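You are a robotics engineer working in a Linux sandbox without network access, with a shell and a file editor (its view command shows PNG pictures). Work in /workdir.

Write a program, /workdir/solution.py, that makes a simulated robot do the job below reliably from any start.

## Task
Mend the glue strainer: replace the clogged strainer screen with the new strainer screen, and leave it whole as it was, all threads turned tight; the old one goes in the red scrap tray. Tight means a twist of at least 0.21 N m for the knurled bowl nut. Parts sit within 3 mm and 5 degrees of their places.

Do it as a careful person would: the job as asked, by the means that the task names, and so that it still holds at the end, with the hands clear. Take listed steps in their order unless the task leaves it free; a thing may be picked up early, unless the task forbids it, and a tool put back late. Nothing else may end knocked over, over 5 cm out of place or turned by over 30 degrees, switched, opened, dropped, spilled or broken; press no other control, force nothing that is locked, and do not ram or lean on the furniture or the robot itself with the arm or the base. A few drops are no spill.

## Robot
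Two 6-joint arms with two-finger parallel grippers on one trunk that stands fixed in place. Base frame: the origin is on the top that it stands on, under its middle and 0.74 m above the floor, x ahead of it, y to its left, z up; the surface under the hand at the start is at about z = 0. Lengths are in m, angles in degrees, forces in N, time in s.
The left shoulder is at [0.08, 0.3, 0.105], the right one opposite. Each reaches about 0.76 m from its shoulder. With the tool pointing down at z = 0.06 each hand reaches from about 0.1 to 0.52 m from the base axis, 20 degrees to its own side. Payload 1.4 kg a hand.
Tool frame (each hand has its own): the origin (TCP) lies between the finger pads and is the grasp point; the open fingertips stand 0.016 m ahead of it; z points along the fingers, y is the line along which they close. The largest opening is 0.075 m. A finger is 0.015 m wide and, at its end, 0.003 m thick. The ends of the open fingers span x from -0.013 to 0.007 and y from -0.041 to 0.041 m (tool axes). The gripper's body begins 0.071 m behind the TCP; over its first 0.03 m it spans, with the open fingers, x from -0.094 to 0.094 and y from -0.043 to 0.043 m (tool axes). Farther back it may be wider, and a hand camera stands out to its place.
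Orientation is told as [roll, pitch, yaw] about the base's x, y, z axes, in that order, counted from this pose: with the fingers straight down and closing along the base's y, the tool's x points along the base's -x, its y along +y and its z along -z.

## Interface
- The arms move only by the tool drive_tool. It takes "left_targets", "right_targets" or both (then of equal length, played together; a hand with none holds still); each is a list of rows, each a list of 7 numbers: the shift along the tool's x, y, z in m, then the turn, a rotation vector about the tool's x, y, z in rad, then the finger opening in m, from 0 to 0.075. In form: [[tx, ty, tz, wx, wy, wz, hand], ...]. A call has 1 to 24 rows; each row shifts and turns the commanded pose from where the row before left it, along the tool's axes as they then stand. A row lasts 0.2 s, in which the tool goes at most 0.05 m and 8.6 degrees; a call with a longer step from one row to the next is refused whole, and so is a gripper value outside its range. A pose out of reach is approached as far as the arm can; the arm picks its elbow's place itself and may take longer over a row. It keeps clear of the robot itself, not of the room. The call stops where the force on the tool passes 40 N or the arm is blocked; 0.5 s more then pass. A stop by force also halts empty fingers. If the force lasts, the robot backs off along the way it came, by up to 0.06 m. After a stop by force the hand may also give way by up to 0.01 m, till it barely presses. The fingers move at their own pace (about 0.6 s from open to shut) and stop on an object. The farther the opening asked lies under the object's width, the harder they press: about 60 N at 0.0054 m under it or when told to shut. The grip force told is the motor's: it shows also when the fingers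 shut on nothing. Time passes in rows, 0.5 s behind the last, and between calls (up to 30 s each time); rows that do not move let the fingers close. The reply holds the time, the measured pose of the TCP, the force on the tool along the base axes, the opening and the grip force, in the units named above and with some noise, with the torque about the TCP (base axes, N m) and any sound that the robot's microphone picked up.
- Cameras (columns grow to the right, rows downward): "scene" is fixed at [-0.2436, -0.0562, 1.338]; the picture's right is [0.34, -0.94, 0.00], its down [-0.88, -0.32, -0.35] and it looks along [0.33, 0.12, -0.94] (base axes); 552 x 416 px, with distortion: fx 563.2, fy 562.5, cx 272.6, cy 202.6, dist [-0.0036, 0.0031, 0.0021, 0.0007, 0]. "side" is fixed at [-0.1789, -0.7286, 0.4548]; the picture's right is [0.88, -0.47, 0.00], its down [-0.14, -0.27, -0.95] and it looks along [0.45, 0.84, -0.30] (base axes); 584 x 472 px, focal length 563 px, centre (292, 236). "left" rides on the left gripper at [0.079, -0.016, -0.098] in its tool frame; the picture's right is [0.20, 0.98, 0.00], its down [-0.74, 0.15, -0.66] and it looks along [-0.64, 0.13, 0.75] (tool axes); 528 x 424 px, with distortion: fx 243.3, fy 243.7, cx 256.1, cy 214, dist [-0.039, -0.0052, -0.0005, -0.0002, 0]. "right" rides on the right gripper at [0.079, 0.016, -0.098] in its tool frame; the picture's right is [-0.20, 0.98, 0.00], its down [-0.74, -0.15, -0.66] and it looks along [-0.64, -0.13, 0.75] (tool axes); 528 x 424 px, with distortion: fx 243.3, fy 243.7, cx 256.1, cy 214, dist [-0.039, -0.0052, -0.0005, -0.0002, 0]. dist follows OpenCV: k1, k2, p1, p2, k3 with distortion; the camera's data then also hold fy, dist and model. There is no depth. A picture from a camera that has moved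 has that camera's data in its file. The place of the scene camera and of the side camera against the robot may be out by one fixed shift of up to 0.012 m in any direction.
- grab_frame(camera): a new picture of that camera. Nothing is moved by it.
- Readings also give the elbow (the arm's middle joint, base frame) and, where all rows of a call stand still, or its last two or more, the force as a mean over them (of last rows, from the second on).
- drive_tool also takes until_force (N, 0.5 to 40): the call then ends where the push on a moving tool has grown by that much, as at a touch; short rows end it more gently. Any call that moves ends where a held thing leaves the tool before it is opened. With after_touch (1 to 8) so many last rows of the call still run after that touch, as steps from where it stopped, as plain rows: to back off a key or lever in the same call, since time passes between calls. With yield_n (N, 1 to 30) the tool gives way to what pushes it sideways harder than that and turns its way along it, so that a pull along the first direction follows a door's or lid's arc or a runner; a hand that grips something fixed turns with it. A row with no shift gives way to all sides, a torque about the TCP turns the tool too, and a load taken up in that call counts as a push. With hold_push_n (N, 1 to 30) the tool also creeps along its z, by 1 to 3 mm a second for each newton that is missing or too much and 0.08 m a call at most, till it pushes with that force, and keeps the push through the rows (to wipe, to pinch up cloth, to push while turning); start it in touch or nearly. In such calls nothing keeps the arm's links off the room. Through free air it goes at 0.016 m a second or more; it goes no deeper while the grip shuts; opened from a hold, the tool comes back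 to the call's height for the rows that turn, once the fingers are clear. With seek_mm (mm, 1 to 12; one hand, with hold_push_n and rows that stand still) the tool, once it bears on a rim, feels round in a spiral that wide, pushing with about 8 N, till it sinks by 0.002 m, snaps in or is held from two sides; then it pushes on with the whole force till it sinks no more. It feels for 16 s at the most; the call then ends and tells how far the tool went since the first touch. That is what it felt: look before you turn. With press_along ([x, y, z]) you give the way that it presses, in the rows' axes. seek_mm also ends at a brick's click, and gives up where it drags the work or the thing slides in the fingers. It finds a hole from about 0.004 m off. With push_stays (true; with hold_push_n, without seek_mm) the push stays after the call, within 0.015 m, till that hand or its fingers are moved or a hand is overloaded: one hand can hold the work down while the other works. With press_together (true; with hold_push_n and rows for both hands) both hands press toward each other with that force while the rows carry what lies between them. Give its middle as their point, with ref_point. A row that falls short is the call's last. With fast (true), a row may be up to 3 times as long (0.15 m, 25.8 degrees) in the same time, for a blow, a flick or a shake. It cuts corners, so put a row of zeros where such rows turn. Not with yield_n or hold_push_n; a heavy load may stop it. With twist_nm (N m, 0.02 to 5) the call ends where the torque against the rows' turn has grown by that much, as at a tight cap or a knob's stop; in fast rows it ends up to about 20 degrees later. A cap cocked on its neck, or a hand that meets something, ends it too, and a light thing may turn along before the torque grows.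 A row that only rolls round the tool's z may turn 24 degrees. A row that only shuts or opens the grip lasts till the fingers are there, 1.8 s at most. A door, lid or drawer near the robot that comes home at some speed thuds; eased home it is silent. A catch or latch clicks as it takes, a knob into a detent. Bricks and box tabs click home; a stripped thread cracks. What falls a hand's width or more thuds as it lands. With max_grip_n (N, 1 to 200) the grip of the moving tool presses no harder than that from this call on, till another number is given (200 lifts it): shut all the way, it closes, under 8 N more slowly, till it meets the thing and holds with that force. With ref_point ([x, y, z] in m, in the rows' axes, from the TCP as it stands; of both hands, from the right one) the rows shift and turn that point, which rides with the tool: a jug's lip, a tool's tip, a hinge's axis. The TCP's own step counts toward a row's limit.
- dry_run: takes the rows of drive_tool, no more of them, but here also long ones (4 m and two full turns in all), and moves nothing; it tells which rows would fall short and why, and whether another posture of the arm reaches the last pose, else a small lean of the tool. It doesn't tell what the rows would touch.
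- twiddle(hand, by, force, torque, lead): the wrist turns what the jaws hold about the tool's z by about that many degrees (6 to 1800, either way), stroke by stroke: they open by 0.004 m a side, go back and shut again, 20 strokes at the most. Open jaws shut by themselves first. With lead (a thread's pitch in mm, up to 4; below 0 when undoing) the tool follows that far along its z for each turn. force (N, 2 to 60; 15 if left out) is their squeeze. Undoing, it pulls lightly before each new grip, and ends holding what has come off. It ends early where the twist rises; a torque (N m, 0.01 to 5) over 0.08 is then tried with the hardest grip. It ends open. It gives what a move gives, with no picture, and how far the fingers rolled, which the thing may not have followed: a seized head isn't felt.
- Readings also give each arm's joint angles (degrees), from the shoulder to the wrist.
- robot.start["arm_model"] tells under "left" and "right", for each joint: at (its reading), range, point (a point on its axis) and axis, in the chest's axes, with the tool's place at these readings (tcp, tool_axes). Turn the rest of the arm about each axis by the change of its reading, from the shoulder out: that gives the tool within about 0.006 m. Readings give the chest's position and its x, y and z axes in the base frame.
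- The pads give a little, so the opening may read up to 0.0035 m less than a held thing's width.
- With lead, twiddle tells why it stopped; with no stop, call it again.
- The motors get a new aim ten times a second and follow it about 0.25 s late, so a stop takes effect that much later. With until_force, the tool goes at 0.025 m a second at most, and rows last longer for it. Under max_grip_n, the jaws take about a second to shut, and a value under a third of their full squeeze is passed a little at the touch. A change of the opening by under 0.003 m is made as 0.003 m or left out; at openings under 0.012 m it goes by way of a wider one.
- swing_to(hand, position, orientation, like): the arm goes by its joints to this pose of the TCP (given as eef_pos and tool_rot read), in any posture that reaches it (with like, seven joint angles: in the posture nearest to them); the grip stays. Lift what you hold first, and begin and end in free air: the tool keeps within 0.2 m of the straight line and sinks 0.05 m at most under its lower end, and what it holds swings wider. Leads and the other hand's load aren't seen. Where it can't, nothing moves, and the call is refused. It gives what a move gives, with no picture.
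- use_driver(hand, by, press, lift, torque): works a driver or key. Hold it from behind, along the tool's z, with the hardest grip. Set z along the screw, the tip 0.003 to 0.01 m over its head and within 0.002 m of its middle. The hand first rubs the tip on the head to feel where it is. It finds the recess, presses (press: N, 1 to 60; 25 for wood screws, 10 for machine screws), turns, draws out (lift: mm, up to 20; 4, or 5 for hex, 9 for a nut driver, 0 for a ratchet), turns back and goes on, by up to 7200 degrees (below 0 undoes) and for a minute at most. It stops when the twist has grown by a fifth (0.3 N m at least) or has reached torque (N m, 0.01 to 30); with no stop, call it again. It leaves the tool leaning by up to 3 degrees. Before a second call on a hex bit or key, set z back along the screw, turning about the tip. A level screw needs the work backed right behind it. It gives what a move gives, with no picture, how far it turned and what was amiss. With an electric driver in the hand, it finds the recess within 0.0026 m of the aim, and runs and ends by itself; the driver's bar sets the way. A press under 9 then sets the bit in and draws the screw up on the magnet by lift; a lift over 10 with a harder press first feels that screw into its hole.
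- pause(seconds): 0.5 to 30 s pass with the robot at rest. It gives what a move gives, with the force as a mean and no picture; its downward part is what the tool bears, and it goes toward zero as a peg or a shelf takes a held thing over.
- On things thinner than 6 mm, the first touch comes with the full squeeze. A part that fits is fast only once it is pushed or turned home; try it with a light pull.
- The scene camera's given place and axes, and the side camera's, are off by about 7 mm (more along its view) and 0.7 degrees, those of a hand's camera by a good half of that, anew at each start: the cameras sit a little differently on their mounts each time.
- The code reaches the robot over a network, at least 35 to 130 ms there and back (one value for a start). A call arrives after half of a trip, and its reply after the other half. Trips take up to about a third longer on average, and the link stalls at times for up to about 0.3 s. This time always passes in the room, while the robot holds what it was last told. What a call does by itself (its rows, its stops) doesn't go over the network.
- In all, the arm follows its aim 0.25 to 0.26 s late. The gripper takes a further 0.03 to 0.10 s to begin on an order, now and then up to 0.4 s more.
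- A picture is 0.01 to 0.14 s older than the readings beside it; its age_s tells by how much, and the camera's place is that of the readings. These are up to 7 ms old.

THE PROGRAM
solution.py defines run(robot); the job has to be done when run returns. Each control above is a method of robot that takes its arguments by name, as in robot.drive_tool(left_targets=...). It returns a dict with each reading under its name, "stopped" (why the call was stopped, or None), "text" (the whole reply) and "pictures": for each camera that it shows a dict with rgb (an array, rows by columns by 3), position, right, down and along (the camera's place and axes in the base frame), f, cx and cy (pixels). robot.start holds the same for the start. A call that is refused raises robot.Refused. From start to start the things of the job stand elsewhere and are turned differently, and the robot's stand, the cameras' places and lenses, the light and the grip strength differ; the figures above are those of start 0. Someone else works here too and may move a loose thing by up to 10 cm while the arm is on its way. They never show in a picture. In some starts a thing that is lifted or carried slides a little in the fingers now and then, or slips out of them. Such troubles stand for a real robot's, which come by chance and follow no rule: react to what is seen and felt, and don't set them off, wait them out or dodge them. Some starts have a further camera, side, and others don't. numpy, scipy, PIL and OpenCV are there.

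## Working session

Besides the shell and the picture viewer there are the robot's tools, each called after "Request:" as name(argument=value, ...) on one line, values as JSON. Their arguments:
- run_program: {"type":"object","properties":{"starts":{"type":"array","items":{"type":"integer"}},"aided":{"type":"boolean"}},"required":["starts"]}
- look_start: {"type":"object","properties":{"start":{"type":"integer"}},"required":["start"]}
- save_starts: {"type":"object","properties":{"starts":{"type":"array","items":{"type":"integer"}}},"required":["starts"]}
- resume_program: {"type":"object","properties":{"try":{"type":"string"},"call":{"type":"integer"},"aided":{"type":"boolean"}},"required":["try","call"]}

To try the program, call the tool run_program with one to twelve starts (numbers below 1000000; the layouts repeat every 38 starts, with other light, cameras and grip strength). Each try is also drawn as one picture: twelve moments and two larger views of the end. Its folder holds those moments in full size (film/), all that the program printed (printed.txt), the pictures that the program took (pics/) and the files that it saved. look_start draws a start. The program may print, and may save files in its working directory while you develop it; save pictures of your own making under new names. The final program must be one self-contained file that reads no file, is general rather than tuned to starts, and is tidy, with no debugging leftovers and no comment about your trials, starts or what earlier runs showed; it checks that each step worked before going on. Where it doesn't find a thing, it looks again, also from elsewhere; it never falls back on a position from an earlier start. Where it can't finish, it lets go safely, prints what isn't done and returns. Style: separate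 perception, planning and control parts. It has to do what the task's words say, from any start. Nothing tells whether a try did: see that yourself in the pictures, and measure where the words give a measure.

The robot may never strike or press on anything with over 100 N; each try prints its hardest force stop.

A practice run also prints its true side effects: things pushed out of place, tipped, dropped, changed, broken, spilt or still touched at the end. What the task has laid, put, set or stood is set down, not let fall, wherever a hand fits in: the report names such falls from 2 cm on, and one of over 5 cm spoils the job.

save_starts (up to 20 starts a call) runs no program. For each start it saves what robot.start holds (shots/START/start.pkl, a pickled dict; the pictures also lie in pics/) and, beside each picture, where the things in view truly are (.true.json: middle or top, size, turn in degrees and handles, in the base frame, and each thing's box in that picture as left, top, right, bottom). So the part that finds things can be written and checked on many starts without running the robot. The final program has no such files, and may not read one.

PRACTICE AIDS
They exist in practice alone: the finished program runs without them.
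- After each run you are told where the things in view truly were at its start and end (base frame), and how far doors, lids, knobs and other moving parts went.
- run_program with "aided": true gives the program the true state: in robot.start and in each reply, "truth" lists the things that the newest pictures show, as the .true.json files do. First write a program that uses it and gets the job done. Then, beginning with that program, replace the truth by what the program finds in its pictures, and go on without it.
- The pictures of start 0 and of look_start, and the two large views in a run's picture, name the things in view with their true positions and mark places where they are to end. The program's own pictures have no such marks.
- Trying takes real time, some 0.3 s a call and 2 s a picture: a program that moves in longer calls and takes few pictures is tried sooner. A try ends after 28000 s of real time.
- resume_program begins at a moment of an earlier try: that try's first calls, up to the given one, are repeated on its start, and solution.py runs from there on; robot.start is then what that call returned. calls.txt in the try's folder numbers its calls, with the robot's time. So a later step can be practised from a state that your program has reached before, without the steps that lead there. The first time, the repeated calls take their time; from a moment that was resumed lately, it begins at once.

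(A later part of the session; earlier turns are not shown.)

```bash
cd /workdir && cat src/00_head.py src/10_geometry.py src/20_vision.py
```

```text
"""Replace the clogged screen of the glue strainer and close the strainer again.

The file has five parts: geometry (poses, arms, the things of the job), perception
(finding those things in pictures), planning (grips and free paths), control (moving
one arm) and the task, which uses the others step by step.
Lengths are in m and angles in rad. A pose is a 4 x 4 matrix in the base frame.
"""
import copy
from contextlib import suppress
from dataclasses import dataclass, replace
from functools import partial

import cv2
import numpy as np
from scipy import ndimage
from scipy.optimize import least_squares
from scipy.sparse.csgraph import dijkstra
from scipy.spatial.transform import Rotation

MM = 0.001
DEG = np.pi / 180
UP = np.array([0.0, 0.0, 1.0])
SIDES = ("left", "right")


class Trouble(Exception):
    """A step did not work out."""


# ======================================================================================
# Geometry
# ======================================================================================

FINGERS_DOWN = np.diag([-1.0, 1.0, -1.0])


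def unit(v):
    return v / np.maximum(np.linalg.norm(v, axis=-1, keepdims=True), 1e-12)


def wrap(angle):
    return (angle + np.pi) % (2 * np.pi) - np.pi


def turn(vector):
    """Rotation matrices of rotation vectors."""
    vector = np.array(vector, float)
    matrices = Rotation.from_rotvec(vector.reshape(-1, 3)).as_matrix()
    return matrices.reshape(vector.shape + (3,))


def turn_vector(matrix):
    """Rotation vectors of rotation matrices."""
    vectors = Rotation.from_matrix(matrix.reshape(-1, 3, 3)).as_rotvec()
    return vectors.reshape(matrix.shape[:-1])


def pose(place=(0, 0, 0), axes=np.eye(3)):
    place, axes = np.asarray(place, float), np.asarray(axes, float)
    result = np.zeros(np.broadcast_shapes(place.shape[:-1], axes.shape[:-2]) + (4, 4))
    result[..., :3, :3], result[..., :3, 3], result[..., 3, 3] = axes, place, 1
    return result


def level_pose(x, y, yaw=0.0, z=0.0):
    """Poses of things that stand upright."""
    x, y, yaw, z = np.broadcast_arrays(x, y, yaw, z)
    return pose(np.stack([x, y, z], -1), turn(yaw[..., None] * UP))


def place_of(frame):
    return frame[..., :3, 3]


def yaw_of(frame):
    return np.arctan2(frame[..., 1, 0], frame[..., 0, 0])


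def inverse(frame):
    back = np.swapaxes(frame[..., :3, :3], -1, -2)
    return pose(-(back @ frame[..., :3, 3:])[..., 0], back)


def carry(frame, points):
    """Points (..., n, 3) given in a frame, expressed in that frame's parent."""
    return points @ np.swapaxes(frame[..., :3, :3], -1, -2) + frame[..., None, :3, 3]


def nudge(frame, step):
    """A pose shifted by step[:3] and turned about its origin by step[3:], in parent axes."""
    step = np.asarray(step, float)
    return pose(place_of(frame) + step[..., :3], turn(step[..., 3:]) @ frame[..., :3, :3])


def step_between(start, end):
    """The nudge that takes start to end."""
    change = end[..., :3, :3] @ np.swapaxes(start[..., :3, :3], -1, -2)
    return np.concatenate([place_of(end) - place_of(start), turn_vector(change)], -1)


def raised(frame, height):
    return pose(place_of(frame) + np.multiply.outer(height, UP), frame[..., :3, :3])


def squared_up(axes):
    """The rotation matrix nearest to three rounded axes, given as rows."""
    u, _, vt = np.linalg.svd(np.transpose(axes))
    return u @ vt


@dataclass
class Solid:
    """A box, or a cylinder along its z, grown all round by `pad`."""
    frame: np.ndarray
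    half: tuple
    round: bool = False
    pad: float = 0.0

    def moved(self, frame):
        return Solid(frame @ self.frame, self.half, self.round, self.pad)

    def distance(self, points):
        local = np.abs((points - place_of(self.frame)) @ self.frame[:3, :3])
        if self.round:
            local = np.stack([np.hypot(local[..., 0], local[..., 1]), local[..., 2]], -1)
        beyond = local - (self.half[1:] if self.round else self.half)
        outside = np.sqrt((np.maximum(beyond, 0) ** 2).sum(-1))
        return outside + np.minimum(beyond.max(-1), 0) - self.pad

    def corners(self):
        """Points whose convex hull is about the solid."""
        x, y, z = np.add(self.half, self.pad)
        if self.round:
            rim = [(x * np.cos(a), x * np.sin(a)) for a in np.arange(24) * np.pi / 12]
        else:
            rim = [(x, y), (-x, y), (-x, -y), (x, -y)]
        return carry(self.frame, np.array([(*xy, h) for xy in rim for h in (-z, z)]))


def box(half_x, half_y, bottom, top, x=0.0, y=0.0):
    return Solid(pose((x, y, (bottom + top) / 2)), (half_x, half_y, (top - bottom) / 2))


def drum(radius, bottom, top, x=0.0, y=0.0):
    return Solid(pose((x, y, (bottom + top) / 2)), (radius, radius, (top - bottom) / 2), True)


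def capsule(start, end, radius):
    span = np.subtract(end, start)
    axes = Rotation.align_vectors([unit(span)], [UP])[0].as_matrix()
    return Solid(pose(np.add(start, end) / 2, axes), (0, 0, np.linalg.norm(span) / 2), True, radius)


class Chain:
    """The six joints of an arm as its motors know them."""
    JOINTS = [0, 1, 3, 4, 5, 6]

    def __init__(self, start, side):
        model, chest = start["arm_model"][side], np.array(start["chest position"])
        self.zero = np.array(model["at"])[self.JOINTS] * DEG
        self.low, self.high = np.array(model["range"])[self.JOINTS].T * DEG
        self.points = np.array(model["point"])[self.JOINTS] + chest
        self.axes = unit(np.array(model["axis"])[self.JOINTS])
        self.cross = np.cross(np.eye(3), self.axes[:, None])
        self.tool = pose(model["tcp"] + chest, squared_up(model["tool_axes"]))
        self.base = self.points[0, :2]

    def moved(self, frame):
        other = copy.copy(self)
        other.points, other.axes = carry(frame, self.points), self.axes @ frame[:3, :3].T
        other.cross = np.cross(np.eye(3), other.axes[:, None])
        other.tool, other.base = frame @ self.tool, other.points[0, :2]
        return other

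    def links(self, q):
        """How each link has moved from the model's posture: (..., 6, 4, 4)."""
        angle = (q - self.zero)[..., None, None]
        axes = np.eye(3) + np.sin(angle) * self.cross + (1 - np.cos(angle)) * (self.cross @ self.cross)
        moves = pose(self.points - (axes @ self.points[..., None])[..., 0], axes)
        for i in range(1, 6):
            moves[..., i, :, :] = moves[..., i - 1, :, :] @ moves[..., i, :, :]
        return moves

    def forward(self, q):
        return self.links(q)[..., 5, :, :] @ self.tool

    def skeleton(self, q):
        """The tool's pose and a point and the direction of each joint's axis."""
        moves = self.links(q)
        points = carry(moves, self.points[:, None])[..., 0, :]
        axes = (moves[..., :3, :3] @ self.axes[..., None])[..., 0]
        return moves[..., 5, :, :] @ self.tool, points, axes

    def bearing(self, place):
        """The direction in which a place lies from this arm's foot."""
        return np.arctan2(place[..., 1] - self.base[1], place[..., 0] - self.base[0])

    def solve(self, goal, seed=None):
        """Joint angles for tool poses, with the elbow up; NaN where there are none."""
        q = np.zeros(goal.shape[:-2] + (6,))
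        if seed is None:
            q[...] = np.array([0, 10, 100, 60, 90, 0]) * DEG
            q[..., 0] = self.bearing(place_of(goal)) * self.axes[0, 2]
        else:
            q[...] = seed
        for _ in range(20):
            tool, points, axes = self.skeleton(q)
            miss = step_between(tool, goal) * [1, 1, 1, 0.2, 0.2, 0.2]
            if np.abs(miss).max() < 1e-6:
                break
            rates = np.concatenate([np.cross(axes, place_of(tool)[..., None, :] - points), 0.2 * axes], -1)
            normal = rates @ np.swapaxes(rates, -1, -2) + 1e-5 * np.eye(6)
            change = np.linalg.solve(normal, rates @ miss[..., None])[..., 0]
            q += change / np.maximum(1, np.abs(change).max(-1, keepdims=True) / 0.5)
        q[np.abs(miss).max(-1) > 1e-4] = np.nan
        return q

    def levers(self, q):
        """The lever with which the hand's weight turns each joint."""
        tool, points, axes = self.skeleton(q)
        middle = carry(tool, np.array([[-0.044, 0, -0.12]]))
        return (axes * np.cross(middle - points, -UP)).sum(-1)


@dataclass(eq=False)
class Thing:
    """Something that stands on the top. Its frame lies in its underside."""
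    name: str
    body: list          # solids in that frame


STANDING, LYING, FLIPPED = 0.0, np.pi / 2, np.pi       # tilts of a part about its frame's y


@dataclass(eq=False)
class Part:
    """A round part of the strainer. Its frame is level and lies under its middle, however it is tilted."""
    name: str
    radius: float
    height: float
    hole: float         # radius of the hole in its top
    hub: float          # height of a narrower lower end
    seat: float         # height of its underside in the whole strainer
    entry: float        # height of its underside from which on it has to be well centred
    reach: float        # height above its underside down to which the fingertips go
    tint: str           # how it stands out, see TINTS
    squeeze: float      # grip force, N
    pitch: float        # the hand's lean that suits it best
    one_way: bool       # whether its two ends differ
    tilt: float = STANDING

    def lies(self):
        return abs(self.tilt) == LYING

    def top(self):
        return 2 * self.radius if self.lies() else self.height

    def tilted(self, tilt):
        return replace(self, tilt=tilt)

    def shape(self):
        """Where its underside and its axis are in its frame."""
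        axes = turn([0, self.tilt, 0])
        return pose(self.top() / 2 * UP - self.height / 2 * axes[:, 2], axes)

    @property
    def body(self):
        return [drum(self.radius, 0, self.height).moved(self.shape())]


def strainer_parts():
    """The parts on the stud from the bottom up, and the new screen."""
    def part(name, sizes, tint, squeeze, pitch, one_way=False):
        return Part(name, *np.array(sizes) * MM, tint, squeeze, pitch * DEG, one_way)

    stack = [part("clogged screen", (17.4, 62, 13.4, 0, 42, 50, 34), "brass", 25, 20),
             part("retainer", (18.4, 11, 4.8, 0, 104, 144, 1.5), "blue", 35, 10),
             part("bowl", (27.6, 82, 4.8, 0, 42, 66, 50), "glassy", 25, 25, one_way=True),
             part("collar", (12.35, 9, 4.8, 0, 124, 144, 1.5), "red", 35, 10),
             part("nut", (15.9, 18, 4.1, 5, 133, 144, 3), "brass", 60, 10, one_way=True)]
    return stack, part("new screen", (17.4, 62, 13.4, 0, 42, 50, 34), "any", 25, 20)


HUB_RADIUS = 8.3 * MM
BOWL_WALL, BOWL_TOP = 2.5 * MM, 6 * MM
STUD_RADIUS, STUD_TOP = 4 * MM, 143.4 * MM
THREAD_PITCH, THREAD_TURNS = 1.25 * MM, 6
STUD = drum(STUD_RADIUS, 0.042, STUD_TOP)
STRAINER = Thing("strainer", [box(0.045, 0.060, 0, 0.009), box(0.034, 0.036, 0, 0.042),
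                              box(0.010, 0.073, 0.014, 0.034), drum(0.0315, 0.042, 0.049), STUD])

TRAY_HALF, TRAY_FLOOR, TRAY_HEIGHT = (0.065, 0.055), 0.004, 0.030
TRAY = Thing("scrap tray", [wall for side in (-1, 1) for wall in (
    box(2 * MM, TRAY_HALF[1], 0, TRAY_HEIGHT, x=side * (TRAY_HALF[0] - 2 * MM)),
    box(TRAY_HALF[0], 2 * MM, 0, TRAY_HEIGHT, y=side * (TRAY_HALF[1] - 2 * MM)))])

# The leaflet's frame lies in the middle of its front edge, x pointing to its back.
LEAFLET_HALF_WIDTH, LEAFLET_LENGTH = 0.21, 0.306
LEAFLET_BOARD = pose(axes=turn([0, 30 * DEG, 0]))
LEAFLET = Thing("leaflet", [box(0.004, LEAFLET_HALF_WIDTH, 0, LEAFLET_LENGTH, x=0.004).moved(LEAFLET_BOARD),
                            box(0.097, LEAFLET_HALF_WIDTH, 0, 0.006, x=0.097),
                            box(0.020, 0.175, 0, 0.19, x=0.13)])

MAST = [drum(0.051, 0, 0.05), drum(0.046, 0, 0.075), drum(0.036, 0, 0.11, x=-0.004),
        capsule((-0.015, 0, 0.11), (-0.165, 0, 0.55), 0.022)]

FINGER_TIP = 16 * MM
FULL_OPENING = 0.075


def hand_spheres(side, opening):
    """Rows of (x, y, z, radius) in the tool frame that cover the gripper and its camera."""
    spheres = []
    for z, back, radius in [(14, -5, 2), (8, -8, 2.5), (0, -15, 3), (-10, -24, 4), (-22, -35, 6),
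                            (-36, -50, 9), (-52, -80, 12)]:
        front = 8 - radius
        for x in np.linspace(back, front, int((front - back) / (2 * radius + 6)) + 2):
            spheres += [(x, s * (opening / MM / 2 + radius), z, radius) for s in (-1, 1)]
    spheres += [(x, y, -90, 21) for x in (-74, -44, -13) for y in (-26, 0, 26)]
    spheres += [(-44, 0, z, 35) for z in (-125, -160, -195)] + [(-80, 0, -122, 22)]
    spheres += [(x, 0, -133 + x / 5, 9) for x in (0, 16, 32, 48, 64)]
    spheres += [(84, -16 if side == "left" else 16, -109, 19)]
    return np.array(spheres) * MM


def part_spheres(part, in_hand):
    """Rows of (x, y, z, radius) in the tool frame that cover a held part."""
    size = min(part.height / 2, part.radius / 2)
    heights = np.linspace(size, part.height - size, int(part.height / size / 2))
    centres = [((part.radius - size) * np.cos(a), (part.radius - size) * np.sin(a), z)
               for a in np.arange(8) * np.pi / 4 for z in heights]
    return np.c_[carry(in_hand @ part.shape(), np.array(centres)), np.full(len(centres), size)]


def foot_plate(chain):
    return box(0.038, 0.102, 0, 0.008, *chain.base)


def arm_capsules(chain, q, whole=True):
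    """An arm as an obstacle; without `whole`, just what its own hand can run into."""
    tool, points, _ = chain.skeleton(q)
    solids = [capsule([*chain.base, 0], points[0], 0.045), capsule(points[0], points[1], 0.045),
              capsule(points[1], points[2], 0.04)]
    if whole:
        hand = carry(tool, np.array([(-44, 0, -195), (-44, 0, -70), (-20, -45, -55), (-20, 45, -55),
                                     (0, -38, 5), (0, 38, 5), (0, 0, -130), (84, 0, -109)]) * MM)
        solids += [capsule(points[2], points[3], 0.07), capsule(points[3], points[4], 0.055),
                   capsule(hand[0], hand[1], 0.06), capsule(hand[2], hand[4], 0.03),
                   capsule(hand[3], hand[5], 0.03), capsule(hand[6], hand[7], 0.035)]
    return solids


# ======================================================================================
# Perception
# ======================================================================================

# A tint is a direction in log(red, green, blue) in which a thing stands out.
TINTS = {"blue": (-1, 0, 1), "not blue": (1, 0, -1), "red": (1, -1, 0), "brass": (0.6, 0.6, -0.9),
         "dark": (-0.4, -0.4, -0.4), "light": (0.4, 0.4, 0.4), "glassy": (-7, 3.5, 3.5), "any": (0, 0, 0)}


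def ramp(value, low, high):
    return np.clip((value - low) / (high - low), 0, 1)


def blocked(eye, points, solids, grow=0.0):
    """Whether a solid lies between the eye and each point."""
    hidden = np.zeros(points.shape[:-1], bool)
    for solid in solids:
        half = np.add(solid.half, solid.pad + grow)
        start = (eye - place_of(solid.frame)) @ solid.frame[:3, :3]
        span = (points - eye) @ solid.frame[:3, :3]
        span = np.where(np.abs(span) < 1e-9, 1e-9, span)
        ends = (-half - start) / span, (half - start) / span
        enter, leave = np.minimum(*ends).max(-1), np.maximum(*ends).min(-1)
        if solid.round:
            square = (span[..., :2] ** 2).sum(-1)
            middle = -(span[..., :2] @ start[:2]) / square
            width = middle ** 2 - (start[:2] @ start[:2] - half[0] ** 2) / square
            width = np.sign(width) * np.sqrt(np.abs(width))
            enter, leave = np.maximum(enter, middle - width), np.minimum(leave, middle + width)
        hidden |= (enter < leave) & (enter > 0) & (enter < 1)
    return hidden


class View:
    """A picture, the camera that took it, and maps of its colours and edges."""

    def __init__(self, picture):
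        self.given = pose(picture["position"], squared_up([picture[k] for k in ("right", "down", "along")]))
        self.frame = self.given
        self.focal = np.array([picture["f"], picture.get("fy", picture["f"])])
        self.centre = np.array([picture["cx"], picture["cy"]])
        self.dist = picture.get("dist", np.zeros(5))
        self.rgb = cv2.GaussianBlur(np.asarray(picture["rgb"], np.float32), (0, 0), 0.5)
        self.size = np.array(self.rgb.shape[1::-1])
        self.open = np.ones(self.rgb.shape[:2], np.uint8)      # 0 where the hand itself shows
        self.maps = {}
        self.height_doubt = 0.0     # how far the camera's height over the top may be off

    def eye(self):
        return place_of(self.frame)

    def pixels(self, points):
        """Where points show; far outside the picture if they lie behind or beside the camera."""
        local = (points - self.eye()) @ self.frame[:3, :3]
        depth = np.maximum(local[..., 2], 1e-6)
        x, y = local[..., 0] / depth, local[..., 1] / depth
        k1, k2, p1, p2, k3 = self.dist
        r2 = np.minimum(x * x + y * y, 3.0)
        gain = 1 + r2 * (k1 + r2 * (k2 + r2 * k3))
        bent = [x * (gain + 2 * p1 * y) + p2 * r2, y * (gain + 2 * p2 * x) + p1 * r2]
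        return np.clip(np.stack(bent, -1) * self.focal + self.centre, -1e4, 1e4)

    def at(self, image, pixels):
        """The values of a map at pixels; 0 outside it and on the hand."""
        column, row = np.moveaxis(np.rint(pixels).astype(int), -1, 0)
        inside = (column > 0) & (column < self.size[0] - 1) & (row > 0) & (row < self.size[1] - 1)
        column, row = column * inside, row * inside
        return image[row, column] * (inside & (self.open[row, column] > 0))

    def shows(self, points):
        return self.at(self.open, self.pixels(points)) > 0

    def leave_out(self, corners):
        hull = cv2.convexHull(np.rint(self.pixels(corners)).astype(np.int32))
        cv2.fillConvexPoly(self.open, hull, 0)
        cv2.polylines(self.open, [hull], True, 0, 4)

    def colours_at(self, pixels):
        pixels = pixels.astype(np.float32)
        return cv2.remap(self.rgb, pixels[..., 0], pixels[..., 1], cv2.INTER_LINEAR,
                         borderMode=cv2.BORDER_REPLICATE)

    def map(self, name):
        """How much each pixel has a colour, or how light it is; the bare top counts as grey."""
        if name not in self.maps:
            logs = np.log(self.rgb + 8)
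            top = self.pixels(np.mgrid[-0.04:0.3:0.01, -0.45:0.45:0.01, 0:1].reshape(3, -1).T)
            top = top[self.at(self.open, top) > 0]
            grey = np.log(self.colours_at(top[None])[0] + 8) if len(top) > 100 else logs.reshape(-1, 3)
            level = logs.mean(-1) - np.median(grey.mean(1))
            red, green, blue = np.moveaxis(logs - np.median(grey - grey.mean(1, keepdims=True), 0), -1, 0)
            self.maps.update(red=ramp(red - green, 0.4, 0.7), blue=ramp(blue - red, 0.2, 0.5),
                             brass=ramp(green - blue, 0.2, 0.5) * ramp(red - green, -0.05, 0.05),
                             coloured=ramp(np.ptp([red, green, blue], axis=0), 0.2, 0.45),
                             level=level,
                             glassy=cv2.GaussianBlur((green + blue) / 2 - red, (0, 0), 1.2))
        return self.maps[name]

    def edges(self, blur):
        """Complex map: the strength of edges, from 0 to 1, at twice the angle of their normal."""
        if blur not in self.maps:
            logs = cv2.GaussianBlur(np.log(self.rgb + 20), (0, 0), 0.7)
            dx, dy = (cv2.Sobel(logs, -1, *order, scale=1 / 8) for order in ((1, 0), (0, 1)))
            xx, yy, xy = (cv2.GaussianBlur(m.mean(-1), (0, 0), blur) for m in (dx * dx, dy * dy, dx * dy))
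            self.maps[blur] = (xx - yy + 2j * xy) / (xx + yy + 0.015 ** 2 / blur)
        return self.maps[blur]


@dataclass
class Outline:
    """Points on the edges of a thing, as seen from one or many eyes."""
    points: np.ndarray      # (..., n, 3)
    along: np.ndarray       # the edge's direction
    inward: np.ndarray      # toward the side that has the tint
    tint: np.ndarray
    weight: np.ndarray      # (..., n, 1); 0 where the edge is not to be seen

    @staticmethod
    def of(points, along, inward, tint, weight=1.0):
        *vectors, weight = np.broadcast_arrays(points, along, inward, np.array(TINTS[tint], float),
                                               np.asarray(weight, float)[..., None])
        return Outline(*vectors, weight[..., :1])

    @staticmethod
    def join(pieces):
        lead = np.broadcast_shapes(*(piece.points.shape[:-2] for piece in pieces))
        return Outline(*(np.concatenate([np.broadcast_to(a, lead + a.shape[-2:]) for a in arrays], -2)
                         for arrays in zip(*(vars(piece).values() for piece in pieces))))

    def moved(self, frame):
        axes = np.swapaxes(frame[..., :3, :3], -1, -2)
        return Outline(carry(frame, self.points), self.along @ axes, self.inward @ axes, self.tint, self.weight)

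    def part(self, chosen):
        return Outline(*(values[chosen] for values in vars(self).values()))

    def behind(self, solids, eye, grow=1.5 * MM):
        """The outline without what the solids hide."""
        seen = ~blocked(eye, self.points, solids, grow)
        return Outline(self.points, self.along, self.inward, self.tint, self.weight * seen[..., None])


def segment(start, end, inward, count, tint, weight=1.0):
    start, end = np.asarray(start, float)[..., None, :], np.asarray(end, float)[..., None, :]
    points = start + (end - start) * ((np.arange(count)[:, None] + 1) / (count + 1))
    return Outline.of(points, unit(end - start), np.asarray(inward, float)[..., None, :], tint,
                      np.asarray(weight)[..., None])


def arc(radius, height, middle, half, count, tint, weight=1.0):
    """Part of a level circle about the z axis, reaching `half` to either side of the angle `middle`."""
    angles = np.asarray(middle)[..., None] + np.multiply.outer(half, (2 * np.arange(count) + 1) / count - 1)
    outward = np.stack([np.cos(angles), np.sin(angles), 0 * angles], -1)
    return Outline.of(radius * outward + height * UP, np.cross(UP, outward), -outward, tint,
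                      np.asarray(weight)[..., None])


def facing(eye, radius):
    """The direction of the eye from the z axis, and half the angle of a cylinder that it sees."""
    away = np.maximum(np.hypot(eye[..., 0], eye[..., 1]), radius)
    return np.arctan2(eye[..., 1], eye[..., 0]), np.arccos(radius / away)


def flanks(eye, radius, bottom, top, count, tint):
    """The two lines that bound an upright cylinder."""
    middle, half = facing(eye, radius)
    lines = []
    for angle in (middle - half, middle + half):
        outward = np.stack([np.cos(angle), np.sin(angle), 0 * angle], -1)
        foot = radius * outward
        lines.append(segment(foot + bottom * UP, foot + top * UP, -outward, count, tint, half > 0.3))
    return Outline.join(lines)


def drum_outline(eye, radius, bottom, top, count, tint):
    """The silhouette of a cylinder along z."""
    middle, half = facing(eye, radius)
    pieces = [flanks(eye, radius, bottom, top, int(count * (top - bottom) / radius / 7) + 1, tint)]
    for level, shows in ((top, eye[..., 2] > top), (bottom, eye[..., 2] < bottom)):
        if shows.any():
            pieces.append(arc(radius, level, middle + np.pi, np.pi - half, count, tint, shows))
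        if not shows.all():
            pieces.append(arc(radius, level, middle, half, count * 2 // 3, tint, ~shows & (half > 0.3)))
    return Outline.join(pieces)


def box_outline(eye, half_x, half_y, bottom, top, count, tint):
    """The silhouette of a level box from above, without its upright edges."""
    pieces = []
    for x, y in ((1, 0), (0, 1), (-1, 0), (0, -1)):
        outward = np.array([x, y, 0.0])
        middle, side = outward * [half_x, half_y, 0], np.array([-y * half_x, x * half_y, 0])
        middle = middle + np.where((eye - middle) @ outward > 0, bottom, top)[..., None] * UP
        pieces.append(segment(middle - side, middle + side, -outward, count, tint))
    return Outline.join(pieces)


def likeness(view, outline, blur):
    """From about 0 to 1, how well the picture's edges run along outlines (..., n)."""
    pixels = view.pixels(outline.points)
    along = view.pixels(outline.points + 0.2 * MM * outline.along) - pixels
    along = along[..., 0] + 1j * along[..., 1]
    agreement = -(view.at(view.edges(blur), pixels) * np.conj(along) ** 2).real / (np.abs(along) ** 2 + 1e-12)
    weight = outline.weight[..., 0]
    return (agreement * weight).sum(-1) / np.maximum(weight.sum(-1), 1)


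def trace(view, outline, reach):
    """Look across an outline, `reach` pixels either way, for the edges it stands for.

    Returns the pixels found, the normals there, their weights, and which points were in sight.
    """
    pixels = view.pixels(outline.points)
    along = unit(view.pixels(outline.points + 0.1 * MM * outline.along) - pixels)
    normals = np.stack([-along[:, 1], along[:, 0]], 1)
    inward = view.pixels(outline.points + 0.1 * MM * outline.inward) - pixels
    normals *= np.where((normals * inward).sum(1) < 0, -1, 1)[:, None]
    shifts = np.arange(-reach - 1.5, reach + 1.6, 0.25)
    across = pixels[:, None] + shifts[:, None] * normals[:, None]
    colours = np.mean([view.colours_at(across + shift * along[:, None]) for shift in (-1, 0, 1)], 0)
    strength = np.linalg.norm(colours[:, 9:-3] - colours[:, 3:-9], axis=-1)
    logs = np.log(colours + 8)
    tinted = ((logs[:, 12:] - logs[:, :-12]) * outline.tint[:, None]).sum(-1)
    strength = np.where(outline.tint.any(1)[:, None], (strength + 8) * ramp(tinted, 0, 0.2), strength)
    shifts = shifts[6:-6]
    peaks = strength == ndimage.maximum_filter1d(strength, 5, axis=1)
    peaks[:, [0, -1]] = False
    merit = peaks * np.sqrt(strength) * np.exp(-(shifts / reach) ** 2)
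    best = merit.argmax(1)
    in_sight = (view.at(view.open, pixels) > 0) & (outline.weight[:, 0] > 0)
    found = ramp((strength * peaks)[np.arange(len(best)), best], 4, 12) * in_sight
    return pixels + shifts[best, None] * normals, normals, found * outline.weight[:, 0], in_sight


@dataclass
class Fit:
    """A thing's pose as fitted to the edges in one picture."""
    frame: np.ndarray
    rates: np.ndarray       # |rates @ nudge - misses| is how badly a nudged pose fits the edges alone
    misses: np.ndarray
    in_sight: float         # share of the outline that could be seen
    matched: float          # share of that which lies on an edge


EDGE_NOISE = 0.7    # pixels


def fit_outline(view, outline_from, start, spread, reaches, hiders=()):
    """Move a thing from `start` till its outline lies on the picture's edges.

    outline_from(eye) gives the outline in the thing's own frame; `spread` holds the
    standard deviations, or the covariance, of the nudge that may be needed.
    """
    stiffness = np.linalg.inv(np.diag(np.square(spread)) if np.ndim(spread) == 1 else spread)
    step, probes = np.zeros(6), np.vstack([np.zeros(6), 1e-6 * np.eye(6)])
    for reach in reaches:
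        frame = nudge(start, step)
        outline = outline_from(carry(inverse(frame), view.eye()[None])[0])
        found, normals, weight, in_sight = trace(view, outline.moved(frame).behind(hiders, view.eye()), reach)
        for _ in range(4):
            frame = nudge(start, step)
            off = ((found - view.pixels(carry(nudge(frame, probes), outline.points))) * normals).sum(-1)
            trust = np.sqrt(weight / (1 + (off[0] / max(reach / 4, 0.5)) ** 2)) / max(reach / 4, EDGE_NOISE)
            rates, misses = (off[0] - off[1:]).T / 1e-6 * trust[:, None], off[0] * trust
            step += np.linalg.solve(rates.T @ rates + stiffness, rates.T @ misses - stiffness @ step)
    basis, rates = np.linalg.qr(rates)
    on_edge = (weight > 0.3 * outline.weight[:, 0]) & (np.abs(off[0]) < 1)
    return Fit(frame, rates, basis.T @ misses, in_sight.sum() / max((outline.weight > 0).sum(), 1),
               on_edge.sum() / max(in_sight.sum(), 1))
```

```bash
cd /workdir && cat src/21_things.py src/22_model.py
```

```text
# ---- what the things look like

@dataclass
class Looks:
    """How to know a thing in a picture."""
    outline: object         # gives the Outline for an eye in the thing's frame
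    colour: object          # tells for a view and poses how well the colours agree, up to about 1
    middle: np.ndarray      # a point that has to be in sight


def eyes_in(frames, view):
    return carry(inverse(frames), view.eye()[None])[..., 0, :]


def spots(*rows):
    """A colour test from rows of (colour, points that have it, weight)."""
    return lambda view, frames: sum(weight * view.at(view.map(colour), view.pixels(carry(frames, points))).mean(-1)
                                    for colour, points, weight in rows)


def ring(radius, height, count=8):
    return arc(radius, height, 0.0, np.pi, count, "any").points


def frame_of_points(half_x, half_y, height):
    """Points round a level rectangle."""
    return box_outline(UP, half_x, half_y, height, height, 5, "any").points


def part_outline(part, eye, count=36):
    """A part's silhouette, the rim and the hole of the end that shows, and what is seen through the bowl."""
    shape, radius = part.shape(), part.radius
    eye = carry(inverse(shape), eye[..., None, :])[..., 0, :]
    (middle, half), above, below = facing(eye, radius), eye[..., 2] > part.height, eye[..., 2] < 0
    pieces = [drum_outline(eye, radius, part.hub, part.height, count, part.tint)]
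    for rim, end, shows in ((part.height, part.height, above), (part.hub, 0, below)):
        if shows.any():
            pieces.append(arc(radius, rim, middle, half, count // 2, "any", 0.5 * shows * (half > 0.3)))
        if shows.any() and part.tint != "glassy":
            pieces.append(arc(part.hole, end, middle, np.pi, int(count * part.hole / radius) + 2,
                              "any" if part.tint in ("red", "blue") else "dark", shows))
    if part.hub and below.any():
        pieces.append(arc(HUB_RADIUS, 0, middle, np.pi, count // 4, "any", 0.5 * below))
    if part.tint == "glassy":
        pieces += [arc(radius - BOWL_WALL, 0, middle, np.pi, count, "any", 0.5),
                   arc(radius, part.height - BOWL_TOP, middle, half, count // 2, "any", 0.5 * (half > 0.3))]
    return Outline.join(pieces).moved(shape)


def part_colour(part, view, frames):
    """How well the colours just inside and outside a part's silhouette suit it."""
    frames = frames @ part.shape()
    eyes = eyes_in(frames, view)
    rim = drum_outline(eyes, part.radius, part.hub, part.height, 12, "any")
    centre = view.pixels(carry(frames, np.outer([part.hub + part.height], UP) / 2))
    spokes = view.pixels(carry(frames, rim.points)) - centre
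    inner, outer = centre + 0.75 * spokes, centre + 1.3 * spokes
    weight = rim.weight[..., 0] * view.at(view.open, inner)

    def at(colour, pixels):
        return view.at(view.map(colour), pixels)

    def mean(values):
        return (values * weight).sum(-1) / np.maximum(weight.sum(-1), 0.6 * rim.weight.sum((-2, -1)))

    if part.tint == "glassy":
        step = np.clip((at("glassy", inner) - at("glassy", outer)) / 0.025, -1, 1) * view.at(view.open, outer)
        return mean(step - 2 * at("coloured", inner))
    tinted = -mean(at("coloured", inner)) if part.tint == "any" else mean(at(part.tint, inner) - 0.7 * at(part.tint, outer))
    if part.tint in ("red", "blue"):
        return tinted
    end = np.multiply.outer(part.height * (eyes[..., 2] > 0), UP)[..., None, :]
    hole, wall = (at("level", view.pixels(carry(frames, ring(radius, 0) + end))).mean(-1)
                  for radius in (part.hole / 2, part.hole + 2 * MM))
    dark_hole = ramp(wall - hole, 0.1, 0.9) * (np.abs(eyes[..., 2] - part.height / 2) > part.height / 2)
    return tinted + 0.7 * dark_hole if part.tint == "any" else 0.75 * tinted + 0.35 * dark_hole


def part_looks(part):
    return Looks(partial(part_outline, part), partial(part_colour, part), part.top() * UP)


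def foot_outline(eye):
    """The strainer's blue plate, the block on it and the two brass fittings."""
    pieces = [box_outline(eye, 44 * MM, 58.3 * MM, 0, 8.4 * MM, 24, "blue"),
              box_outline(eye, 33.6 * MM, 35.9 * MM, 8.4 * MM, 39.9 * MM, 12, "not blue")]
    radius, end = 6.2 * MM, 69.2 * MM
    for side in (-1, 1):
        frame = pose(24.2 * MM * UP, turn([-side * np.pi / 2, 0, 0]))
        local = carry(inverse(frame), eye[..., None, :])[..., 0, :]
        rim = facing(local, radius)[0] + np.pi * (local[..., 2] > end)
        pieces += [flanks(local, radius, 48 * MM, end, 6, "brass").moved(frame),
                   arc(radius, end, rim, 1.0, 4, "brass").moved(frame)]
    return pieces


def strainer_outline(eye, stack):
    """The strainer with the given parts on its stud."""
    plate, block, *fittings = foot_outline(eye)
    _, body, pipes, *above = STRAINER.body
    above += [part.body[0].moved(pose(part.seat * UP)) for part in stack]
    pieces = [plate.behind([body, pipes] + above, eye), block.behind([pipes] + above, eye)]
    pieces += [piece.behind([body] + above, eye) for piece in fittings]
    for x, y in ((1, 1), (1, -1), (-1, 1), (-1, -1)):
        at = np.array([x * 34.9, y * 49.9, 0]) * MM
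        bolt = drum_outline(eye - at, 4.3 * MM, 8.4 * MM, 10 * MM, 6, "not blue").moved(pose(at))
        pieces.append(bolt.behind([body, pipes] + above, eye))
    names, far = [part.name for part in stack], facing(eye, STUD_RADIUS)[0] + np.pi
    if "nut" in names:
        nut = stack[-1]
        pieces.append(part_outline(nut, eye - nut.seat * UP).moved(pose(nut.seat * UP)))
    else:
        foot = max([0.056] + [part.seat + part.height + 0.003 for part in stack])
        if foot < 0.120:
            pieces.append(flanks(eye, 3.6 * MM, foot, 0.124, int((0.124 - foot) / 0.004), "any"))
        pieces += [flanks(eye, 3.85 * MM, max(foot, 0.130), 0.143, 6, "any"),
                   arc(2.6 * MM, STUD_TOP, far, 1.0, 6, "any")]
    if "bowl" not in names:
        pieces.append(arc(28.5 * MM, 47.4 * MM, far, 1.3, 16, "dark", 0.5).behind(above[1:], eye))
    return Outline.join(pieces)


def strainer_looks():
    """The whole strainer from afar."""
    def outline(eye):
        return Outline.join(foot_outline(eye)[:1] + [drum_outline(eye, 16 * MM, 0.138, 0.151, 18, "brass")])

    fittings = np.array([(0, y, 0.028) for y in (-0.064, -0.052, 0.052, 0.064)])
    return Looks(outline, spots(("blue", frame_of_points(0.040, 0.053, 0.008), 1.5),
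                                ("blue", frame_of_points(0.056, 0.070, 0), -1), ("brass", fittings, 0.5),
                                ("brass", ring(0.010, 0.151), 0.5), ("coloured", ring(0.022, 0.060), -0.3)),
                 0.04 * UP)


def tray_looks():
    half_x, half_y = TRAY_HALF
    inside = np.vstack([frame_of_points(half_x - 0.005, half_y - 0.005, TRAY_HEIGHT),
                        frame_of_points(half_x / 2, half_y / 2, TRAY_HEIGHT / 2)])
    return Looks(lambda eye: box_outline(eye, half_x, half_y, 0, TRAY_HEIGHT, 12, "red"),
                 spots(("red", inside, 1), ("red", frame_of_points(half_x + 0.018, half_y + 0.018, 0.015), -1)),
                 TRAY_HEIGHT * UP)


def leaflet_looks():
    """The board's edges and the coloured drawings on it."""
    def on_board(*places):
        spread = [(0, y + dy, z + dz) for y, z in places for dy, dz in ((-8, 0), (8, 0), (0, -5), (0, 5))]
        return carry(LEAFLET_BOARD, np.array(spread) * MM)

    corners = np.array([(0, y * LEAFLET_HALF_WIDTH, z * LEAFLET_LENGTH) for y, z in ((1, 0), (-1, 0), (-1, 1), (1, 1))])
    edges = Outline.join([segment(a, b, unit(corners.mean(0) - (a + b) / 2), 20, "light")
                          for a, b in zip(corners, np.roll(corners, 1, 0))]).moved(LEAFLET_BOARD)
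    blue = on_board((-53, 214), (-88, 263), (-128, 90), (-189, 90), (-128, 49), (-189, 49), (-60, 28), (140, 158))
    blank = on_board(*[(y, z) for y in (190, 85, -10, -115) for z in (60, 225)], (-100, 290), (-170, 290))
    colour = spots(("blue", blue, 1), ("red", on_board((150, 78), (116, 127)), 0.5),
                   ("brass", on_board((49, 78), (13, 128)), 0.5), ("coloured", blank, -0.3))
    return Looks(lambda eye: edges, colour, LEAFLET_BOARD[:3, 2] * LEAFLET_LENGTH / 3)


def looks_of(thing):
    if isinstance(thing, Part):
        return part_looks(thing)
    return {STRAINER: strainer_looks, TRAY: tray_looks, LEAFLET: leaflet_looks}[thing]()


def robot_feet_outline(eye, chains):
    """The plates on which the arms stand, and the foot of the mast."""
    plates = [box_outline(eye - [*chain.base, 0], 0.035, 0.100, 0, 0.002, 24, "dark").moved(pose((*chain.base, 0)))
              for chain in chains]
    return Outline.join(plates + [drum_outline(eye, 0.05, 0, 0.045, 30, "any")])


# The outlines of the right hand's fingers as its camera sees them, each from the outer edge of
# its root over the tip to the inner edge, in mm from the finger's face. The left hand mirrors them.
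FINGER_EDGES = {-1: [(5.0, -23.8, -63.7), (7.7, -20.9, -49.9), (7.5, -6.1, -14.0), (7.3, -1.7, 13.0),
                     (4.8, -0.5, 15.8), (-6.3, 0.0, 14.5), (-53.8, -2.9, -36.3)],
                1: [(6.0, 24.4, -61.7), (6.2, 24.4, -53.8), (6.9, 6.5, -12.7), (7.5, 1.5, 12.9),
                    (4.7, -0.1, 16.1), (-8.3, -0.7, 12.7), (-61.3, 2.8, -46.5)]}


def finger_corners(side, opening):
    mirror = [1, -1 if side == "left" else 1, 1]
    return [(np.array(edge) * MM + [0, sign * opening / 2, 0]) * mirror for sign, edge in FINGER_EDGES.items()]


def fingers_outline(side, opening):
    pieces = []
    for corners in finger_corners(side, opening):
        middle = corners[[1, 2, 5, 6]].mean(0)
        pieces += [segment(a, b, unit(middle - (a + b) / 2), count, "dark")
                   for a, b, count in zip(corners, corners[1:], (3, 12, 8, 2, 3, 14))]
    return Outline.join(pieces)


# ---- where an arm truly is

class ArmModel:
    """How an arm truly stands, and where its camera sits, given what its motors read.

    The unknowns are fitted to pictures of the arm's own fingers and of the strainer: the joints'
    offsets and their sag under load, nudges of the camera's mount and of the arm's foot, and the
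    strainer's turn.
    """
    OFFSET, SAG, MOUNT, FOOT, YAW = slice(0, 6), slice(6, 12), slice(12, 18), slice(18, 24), 24
    SPREAD = np.r_[[2 * DEG] * 6, [0.001, 0.04, 0.05, 0.07, 0.15, 0.001], [4 * MM] * 3, [0.4 * DEG] * 3,
                   [3 * MM, 3 * MM, 3 * MM, 0.4 * DEG, 0.7 * DEG, 0.1 * DEG], 0.7 * DEG]
    UNEXPLAINED = np.array([0.4 * MM] * 3 + [0.15 * DEG] * 3)

    def __init__(self, start, side):
        self.side, self.chain = side, Chain(start, side)
        self.mount = inverse(self.chain.tool) @ View(start["pictures"][side]).given
        self.values, self.covariance = 0 * self.SPREAD, np.diag(self.SPREAD ** 2)
        self.anchor = np.eye(4)     # the strainer as first found
        self.sightings = []
        self.body = self.chain      # the chain where it truly stands

    def strainer(self, values):
        return self.anchor @ level_pose(0.0, 0.0, values[..., self.YAW])

    def foot(self, values):
        foot = pose((*self.chain.base, 0))
        return nudge(foot, values[..., self.FOOT]) @ inverse(foot)

    def error(self, q, values):
        return values[..., self.OFFSET] + values[..., self.SAG] * self.chain.levers(q)

    def true_joints(self, read):
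        return read + self.error(read, self.values)

    def read_joints(self, q):
        return q - self.error(q - self.error(q, self.values), self.values)

    def true_mount(self, values=None):
        return nudge(self.mount, (self.values if values is None else values)[..., self.MOUNT])

    def camera(self, read):
        return self.body.forward(self.true_joints(read)) @ self.true_mount()

    def predict(self, read, values):
        """The camera's pose from the strainer at these readings, or from the tool if there are none."""
        if read is None:
            return self.true_mount(values)
        tool = self.foot(values) @ self.chain.forward(read + self.error(read, values))
        return inverse(self.strainer(values)) @ tool @ self.true_mount(values)

    def shift(self, read, frame, believed, values):
        """The nudge from a fitted frame to where the unknowns put the thing, for a camera at `believed`."""
        return step_between(frame, believed @ inverse(self.predict(read, values)))

    def trials(self):
        return self.values + 1e-6 * np.eye(len(self.values) + 1, len(self.values), -1)

    def doubt(self, read, frame, believed):
        """The covariance of the pose in which the strainer, or the tool, will show."""
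        shifts = self.shift(read, frame, believed, self.trials())
        rates = (shifts[1:] - shifts[0]).T / 1e-6
        return rates @ self.covariance @ rates.T + np.diag(2 * self.UNEXPLAINED) ** 2

    def note(self, read, fit, believed):
        """Learn from a fit of the strainer, or of the fingers if `read` is None."""
        loose = fit.rates * self.UNEXPLAINED * (0.3 if read is None else 1)
        soften = np.linalg.inv(np.linalg.cholesky(np.eye(6) + loose @ loose.T))
        self.sightings.append((read, fit.frame, believed, soften @ fit.rates, soften @ fit.misses))
        for _ in range(2):
            trials = self.trials()
            rows = [trials / self.SPREAD]
            for *sighting, rates, misses in self.sightings:
                off = self.shift(*sighting, trials) @ rates.T - misses
                rows.append(off / np.sqrt(1 + off[0] @ off[0] / 25))
            off = np.hstack(rows)
            rates = (off[1:] - off[0]).T / 1e-6
            self.covariance = np.linalg.inv(rates.T @ rates)
            self.values = self.values - self.covariance @ rates.T @ off[0]
        self.correct()

    def correct(self, motion=np.eye(4)):
        """Let the arm stand where the unknowns say, moved by what a picture has shown to be left."""
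        self.body = self.chain.moved(motion @ self.foot(self.values))


def learn_fingers(model, view, opening):
    """Fit the camera's mount to where a picture shows the fingers."""
    outline, start = fingers_outline(model.side, opening), np.eye(4)
    view.frame = model.true_mount()
    if not model.sightings:
        shifts = pose(np.mgrid[-15:16:1.5, -15:16:1.5, -15:16:1.5].reshape(3, -1).T * MM)
        start = shifts[likeness(view, outline.moved(shifts), 1.5).argmax()]
    fit = fit_outline(view, lambda _: outline, start, model.doubt(None, start, view.frame), (4, 3, 2))
    if fit.matched > 0.55:
        model.note(None, fit, view.frame)


def search_strainer(view, expected, stack):
    """Fit the strainer where the camera may be centimetres and degrees off: first its foot, then its lean."""
    outline = strainer_outline(carry(inverse(expected), view.eye()[None])[0], stack)
    low, high = (outline.part((outline.weight[:, 0] > 0) & ((outline.points[:, 2] > 0.06) == up))
                 for up in (False, True))
    steps = np.mgrid[-33:34:3, -33:34:3, -24:25:8, 0:1, 0:1, -8:9:4].reshape(6, -1).T * np.repeat([MM, DEG], 3)
    leans = np.mgrid[0:1, 0:1, 0:1, -9:9.1:0.75, -9:9.1:0.75, 0:1].reshape(6, -1).T * DEG
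    feet, fits = nudge(expected, steps), []
    merit = np.concatenate([likeness(view, low.moved(some), 1.5) for some in np.array_split(feet, 8)])
    for foot in feet[np.argsort(-merit)[:6]]:
        frames = nudge(foot, leans)
        start = frames[likeness(view, high.moved(frames), 1.5).argmax()]
        fits.append(fit_outline(view, lambda eye: strainer_outline(eye, stack), start,
                                [0.01, 0.01, 0.015, 0.04, 0.04, 0.06], (5, 4, 3, 2)))
    return max(fits, key=lambda fit: fit.matched * fit.in_sight)


def learn_strainer(model, view, read, stack):
    """Improve the model from a hand's picture of the strainer. Returns whether the picture showed it."""
    model.correct()
    view.frame, expected = model.camera(read), model.strainer(model.values)
    doubt = model.doubt(read, expected, view.frame)
    fit = fit_outline(view, lambda eye: strainer_outline(eye, stack), expected, doubt, (6, 4, 3, 2))
    if np.trace(doubt[:3, :3]) > (3 * MM) ** 2:
        fit = max(fit, search_strainer(view, expected, stack), key=lambda fit: fit.matched * fit.in_sight)
    LOG('strainer', fit=fit, expected=expected)
    if fit.matched < 0.58 or fit.in_sight < 0.4:
        return False
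    model.note(read, fit, view.frame)
    seen_from = model.strainer(model.values) @ inverse(fit.frame) @ view.frame
    model.correct(seen_from @ inverse(model.camera(read)))
    view.frame = seen_from
    return True
```

```bash
cd /workdir && cat src/23_finding.py
```

```text
# ---- finding things

@dataclass
class Sighting:
    thing: object       # tilted as it was seen, if it is a part
    frame: np.ndarray
    colour: float       # how well the colours agree, up to about 1
    in_sight: float     # share of the outline that could be seen
    matched: float      # share of that which lies on an edge

    def merit(self):
        return self.colour + self.matched * np.sqrt(self.in_sight)


def grid(x_range, y_range, pitch, yaws=(0.0,)):
    """Upright poses on the top."""
    axes = np.arange(*x_range, pitch), np.arange(*y_range, pitch), yaws
    return level_pose(*(values.ravel() for values in np.meshgrid(*axes)))


def grid_round(frame, reach, pitch, yaws=(0.0,)):
    x, y, _ = place_of(frame)
    reach = (np.ceil(reach / pitch) * pitch) * np.array([-1, 1.001])
    return grid(x + reach, y + reach, pitch, yaw_of(frame) + np.asarray(yaws))


def batched(score, frames, size=2000):
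    return np.concatenate([score(some) for some in np.array_split(frames, len(frames) // size + 1)])


def edge_merits(view, looks, blur, frames):
    return likeness(view, looks.outline(eyes_in(frames, view)).moved(frames), blur)


def peaks(frames, merit, count, marks, apart):
    """The poses with most merit that put the marks some way apart."""
    marks, best = carry(frames, marks), []
    while len(best) < count and np.isfinite(merit.max()):
        best.append(merit.argmax())
        merit = np.where(np.linalg.norm(marks - marks[best[-1]], axis=-1).max(1) < apart, -np.inf, merit)
    return frames[best]


def best_frames(view, looks, frames, count):
    """The poses, some way apart, at which a thing best fits the picture."""
    colours = batched(partial(looks.colour, view), frames, 5000)
    chosen = np.argsort(-colours)[:6000 if len(frames) > 20000 else None]
    merit = colours[chosen] + batched(partial(edge_merits, view, looks, 1.5), frames[chosen])
    return peaks(frames[chosen], merit, count, np.zeros((1, 3)), 5 * MM)


def in_view(view, thing, frames, hiders):
    middles = carry(frames, looks_of(thing).middle[None])[..., 0, :]
    return view.shows(middles) & ~blocked(view.eye(), middles, hiders)


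def sight(view, thing, frames, hiders=(), count=3):
    """The best Sighting of a thing at about one of the poses."""
    looks, lean = looks_of(thing), 0.3 * DEG + view.height_doubt / 0.2
    spread = [5 * MM, 5 * MM, 0.5 * MM + view.height_doubt, lean, lean, 5 * DEG]
    frames = frames[in_view(view, thing, frames, hiders)]
    sightings = [Sighting(thing, None, 0, 0, 0)]
    for frame in best_frames(view, looks, frames, count) if len(frames) else []:
        fit = fit_outline(view, looks.outline, frame, spread, (5, 3, 2, 2)[not view.height_doubt:], hiders)
        sightings.append(Sighting(thing, fit.frame, looks.colour(view, fit.frame), fit.in_sight, fit.matched))
    best = max(sightings, key=Sighting.merit)
    LOG('sight', thing=thing.name, n=len(frames), best=best)
    return best


def sight_in_hand(view, part, expected, grip_point):
    """The Sighting of a held part, which may have slid and tipped between the fingers. All in the tool frame."""
    looks, about_grip = looks_of(part), pose(grip_point)
    ends = carry(part.shape(), np.outer([0, part.height], UP))
    lever = np.eye(6)
    lever[:3, 3:] = np.cross(np.eye(3), place_of(expected) - grip_point).T
    spread = lever @ np.diag(np.square([1.5 * MM, 0.4 * MM, 1.2 * MM, 0.7 * DEG, 1.5 * DEG, 0.1 * DEG])) @ lever.T

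    def surprise(frames):
        moved = np.linalg.norm(carry(frames, ends) - carry(expected, ends), axis=-1).max(-1)
        return 0.12 * ramp(moved, 1 * MM, 6 * MM) + 2 * moved

    fits = [fit_outline(view, looks.outline, expected, spread, (5, 3, 2, 2))]
    steps = np.mgrid[-6:6.1:1, 0:1, -8:20.1:1, 0:1, -21:22:3, 0:1].reshape(6, -1).T * np.repeat([MM, DEG], 3)
    frames = nudge(about_grip, steps) @ inverse(about_grip) @ fits[0].frame
    merit = batched(partial(edge_merits, view, looks, 1.0), frames) - surprise(frames)
    fits += [fit_outline(view, looks.outline, frame, spread, (2, 2, 2))
             for frame in peaks(frames, merit, 4, ends, 1.5 * MM)]
    fit = max(fits, key=lambda fit: fit.matched - surprise(fit.frame))
    return Sighting(part, fit.frame, looks.colour(view, fit.frame), fit.in_sight, fit.matched)


def camera_error(view, chains, hiders):
    """The motion that puts a fixed camera right, from where it shows the robot's own feet."""
    eye = pose(view.eye())
    outline = robot_feet_outline(view.eye(), chains).behind(hiders, view.eye()).moved(inverse(eye))
    turns = np.mgrid[-3:3:0.1, -3:3:0.1, 0:1].reshape(3, -1).T * DEG @ view.frame[:3, :3].T
    frames = eye @ pose(axes=turn(turns))
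    merit = likeness(view, outline.moved(frames), 1.5) - 0.02 * (np.linalg.norm(turns, axis=1) / DEG) ** 2
    fit = fit_outline(view, lambda _: outline, frames[merit.argmax()], [8 * MM] * 3 + [0.5 * DEG] * 3, (4, 3, 2))
    return eye @ inverse(fit.frame) if fit.matched > 0.5 and fit.in_sight > 0.2 else np.eye(4)


class Scene:
    """Where the things of the job are, as far as is known."""
    # where to search for a thing: range of x, range of y, step, turns
    SEARCH = {LEAFLET: ((0.16, 0.52), (-0.4, 0.4), 0.008, np.arange(-39, 40, 3) * DEG),
              STRAINER: ((0.04, 0.36), (-0.3, 0.3), 0.005, np.arange(-18, 19, 6) * DEG),
              TRAY: ((-0.02, 0.44), (-0.52, 0.52), 0.008, np.arange(0, 180, 10) * DEG)}
    SHOVE = 0.115       # how far someone else may have moved a thing

    def __init__(self):
        self.stack, self.new_screen = strainer_parts()      # the stack is what sits on the stud
        self.frames = {}                                    # of all else that stands somewhere
        self.fallen = set()                                 # parts that may rest any way up

    def frame(self, thing):
        return raised(self.frames[STRAINER], thing.seat) if thing in self.stack else self.frames[thing]

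    def solids(self, without=()):
        things = list(self.frames) + (self.stack if STRAINER in self.frames else [])
        return MAST + [solid.moved(self.frame(thing)) for thing in things if thing not in without
                       for solid in thing.body]

    def lose(self, part):
        self.frames.pop(part, None)
        self.fallen.add(part)

    def in_tray(self, part):
        local = place_of(inverse(self.frames[TRAY]) @ self.frames[part])
        return bool((np.abs(local[:2]) < np.subtract(TRAY_HALF, 0.01)).all())

    def guesses(self, thing):
        """The ways in which a thing may rest."""
        if thing not in self.fallen:
            return [thing]
        return [thing.tilted(tilt) for tilt in (STANDING, LYING, FLIPPED, -LYING)[:4 if thing.one_way else 2]]

    def search_area(self, thing):
        if not isinstance(thing, Part):
            return self.SEARCH[thing]
        return (-0.08, 0.55), (-0.6, 0.6), *((0.006, np.arange(0, 180, 15) * DEG) if thing.lies() else (0.004, [0.0]))

    def free(self, thing, frames, robot):
        """Those of the poses at which nothing else stands."""
        if thing is LEAFLET:
            return frames
        gaps = [solid.distance(place_of(frames) + 12 * MM * UP) for solid in self.solids([thing]) + robot]
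        return frames[np.min(gaps, 0) > (4 * MM if isinstance(thing, Part) else 0.03)]

    def hiders(self, thing, robot):
        return self.solids([thing]) + robot if isinstance(thing, Part) else []

    def best_sighting(self, view, thing, robot, frames_for, count=3):
        hiders = self.hiders(thing, robot)
        return max((sight(view, guess, frames_for(guess), hiders, count) for guess in self.guesses(thing)),
                   key=Sighting.merit)

    def believe(self, thing, sighting, merit):
        if sighting.merit() < merit:
            return False
        x, y, z = place_of(sighting.frame)
        self.frames[thing] = level_pose(x, y, yaw_of(sighting.frame), z)
        if thing in self.fallen:
            thing.tilt = sighting.thing.tilt
        return True

    def pin_strainer(self, view, robot):
        """Fix the strainer's pose from all that a fixed camera shows of it."""
        fit = fit_outline(view, lambda eye: strainer_outline(eye, self.stack), self.frames[STRAINER],
                          [5 * MM, 5 * MM, 0.5 * MM, 0.3 * DEG, 0.3 * DEG, 3 * DEG], (2, 2, 2), robot)
        frame = fit.frame if fit.matched > 0.5 else self.frames[STRAINER]
        self.frames[STRAINER] = level_pose(*frame[:2, 3], yaw_of(frame))

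    def search(self, view, thing, robot):
        """Look for a thing all over the top."""
        sighting = self.best_sighting(view, thing, robot, count=5,
                                      frames_for=lambda guess: self.free(thing, grid(*self.search_area(guess)), robot))
        return self.believe(thing, sighting, 1.1 if isinstance(thing, Part) else 0.7)

    def hides(self, view, thing, robot):
        """Whether a picture cannot show a thing where it is taken to be."""
        return not in_view(view, thing, self.frames[thing], self.hiders(thing, robot))

    def track(self, view, thing, robot):
        """Look for a thing where it was, and else where someone may have put it. Returns whether it shows."""
        was = self.frames[thing]

        def near(guess):
            yaws = np.arange(-4, 5, 4) * DEG
            if isinstance(guess, Part):
                yaws = 2 * yaws if guess.lies() and thing.lies() else self.search_area(guess)[3]
            frames = grid_round(was, 12 * MM, 2 * MM, yaws)
            return np.concatenate([raised(frames, height * view.height_doubt) for height in (-1.5, 0, 1.5)])

        def far(guess):
            return self.free(thing, grid_round(was, self.SHOVE, *self.search_area(guess)[2:]), robot)

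        there = self.best_sighting(view, thing, robot, near)
        if self.believe(thing, there, 1.1):
            return True
        elsewhere = self.best_sighting(view, thing, robot, far)
        return self.believe(thing, elsewhere, max(1.2, there.merit() + 0.3)) or self.believe(thing, there, 0.8)
```

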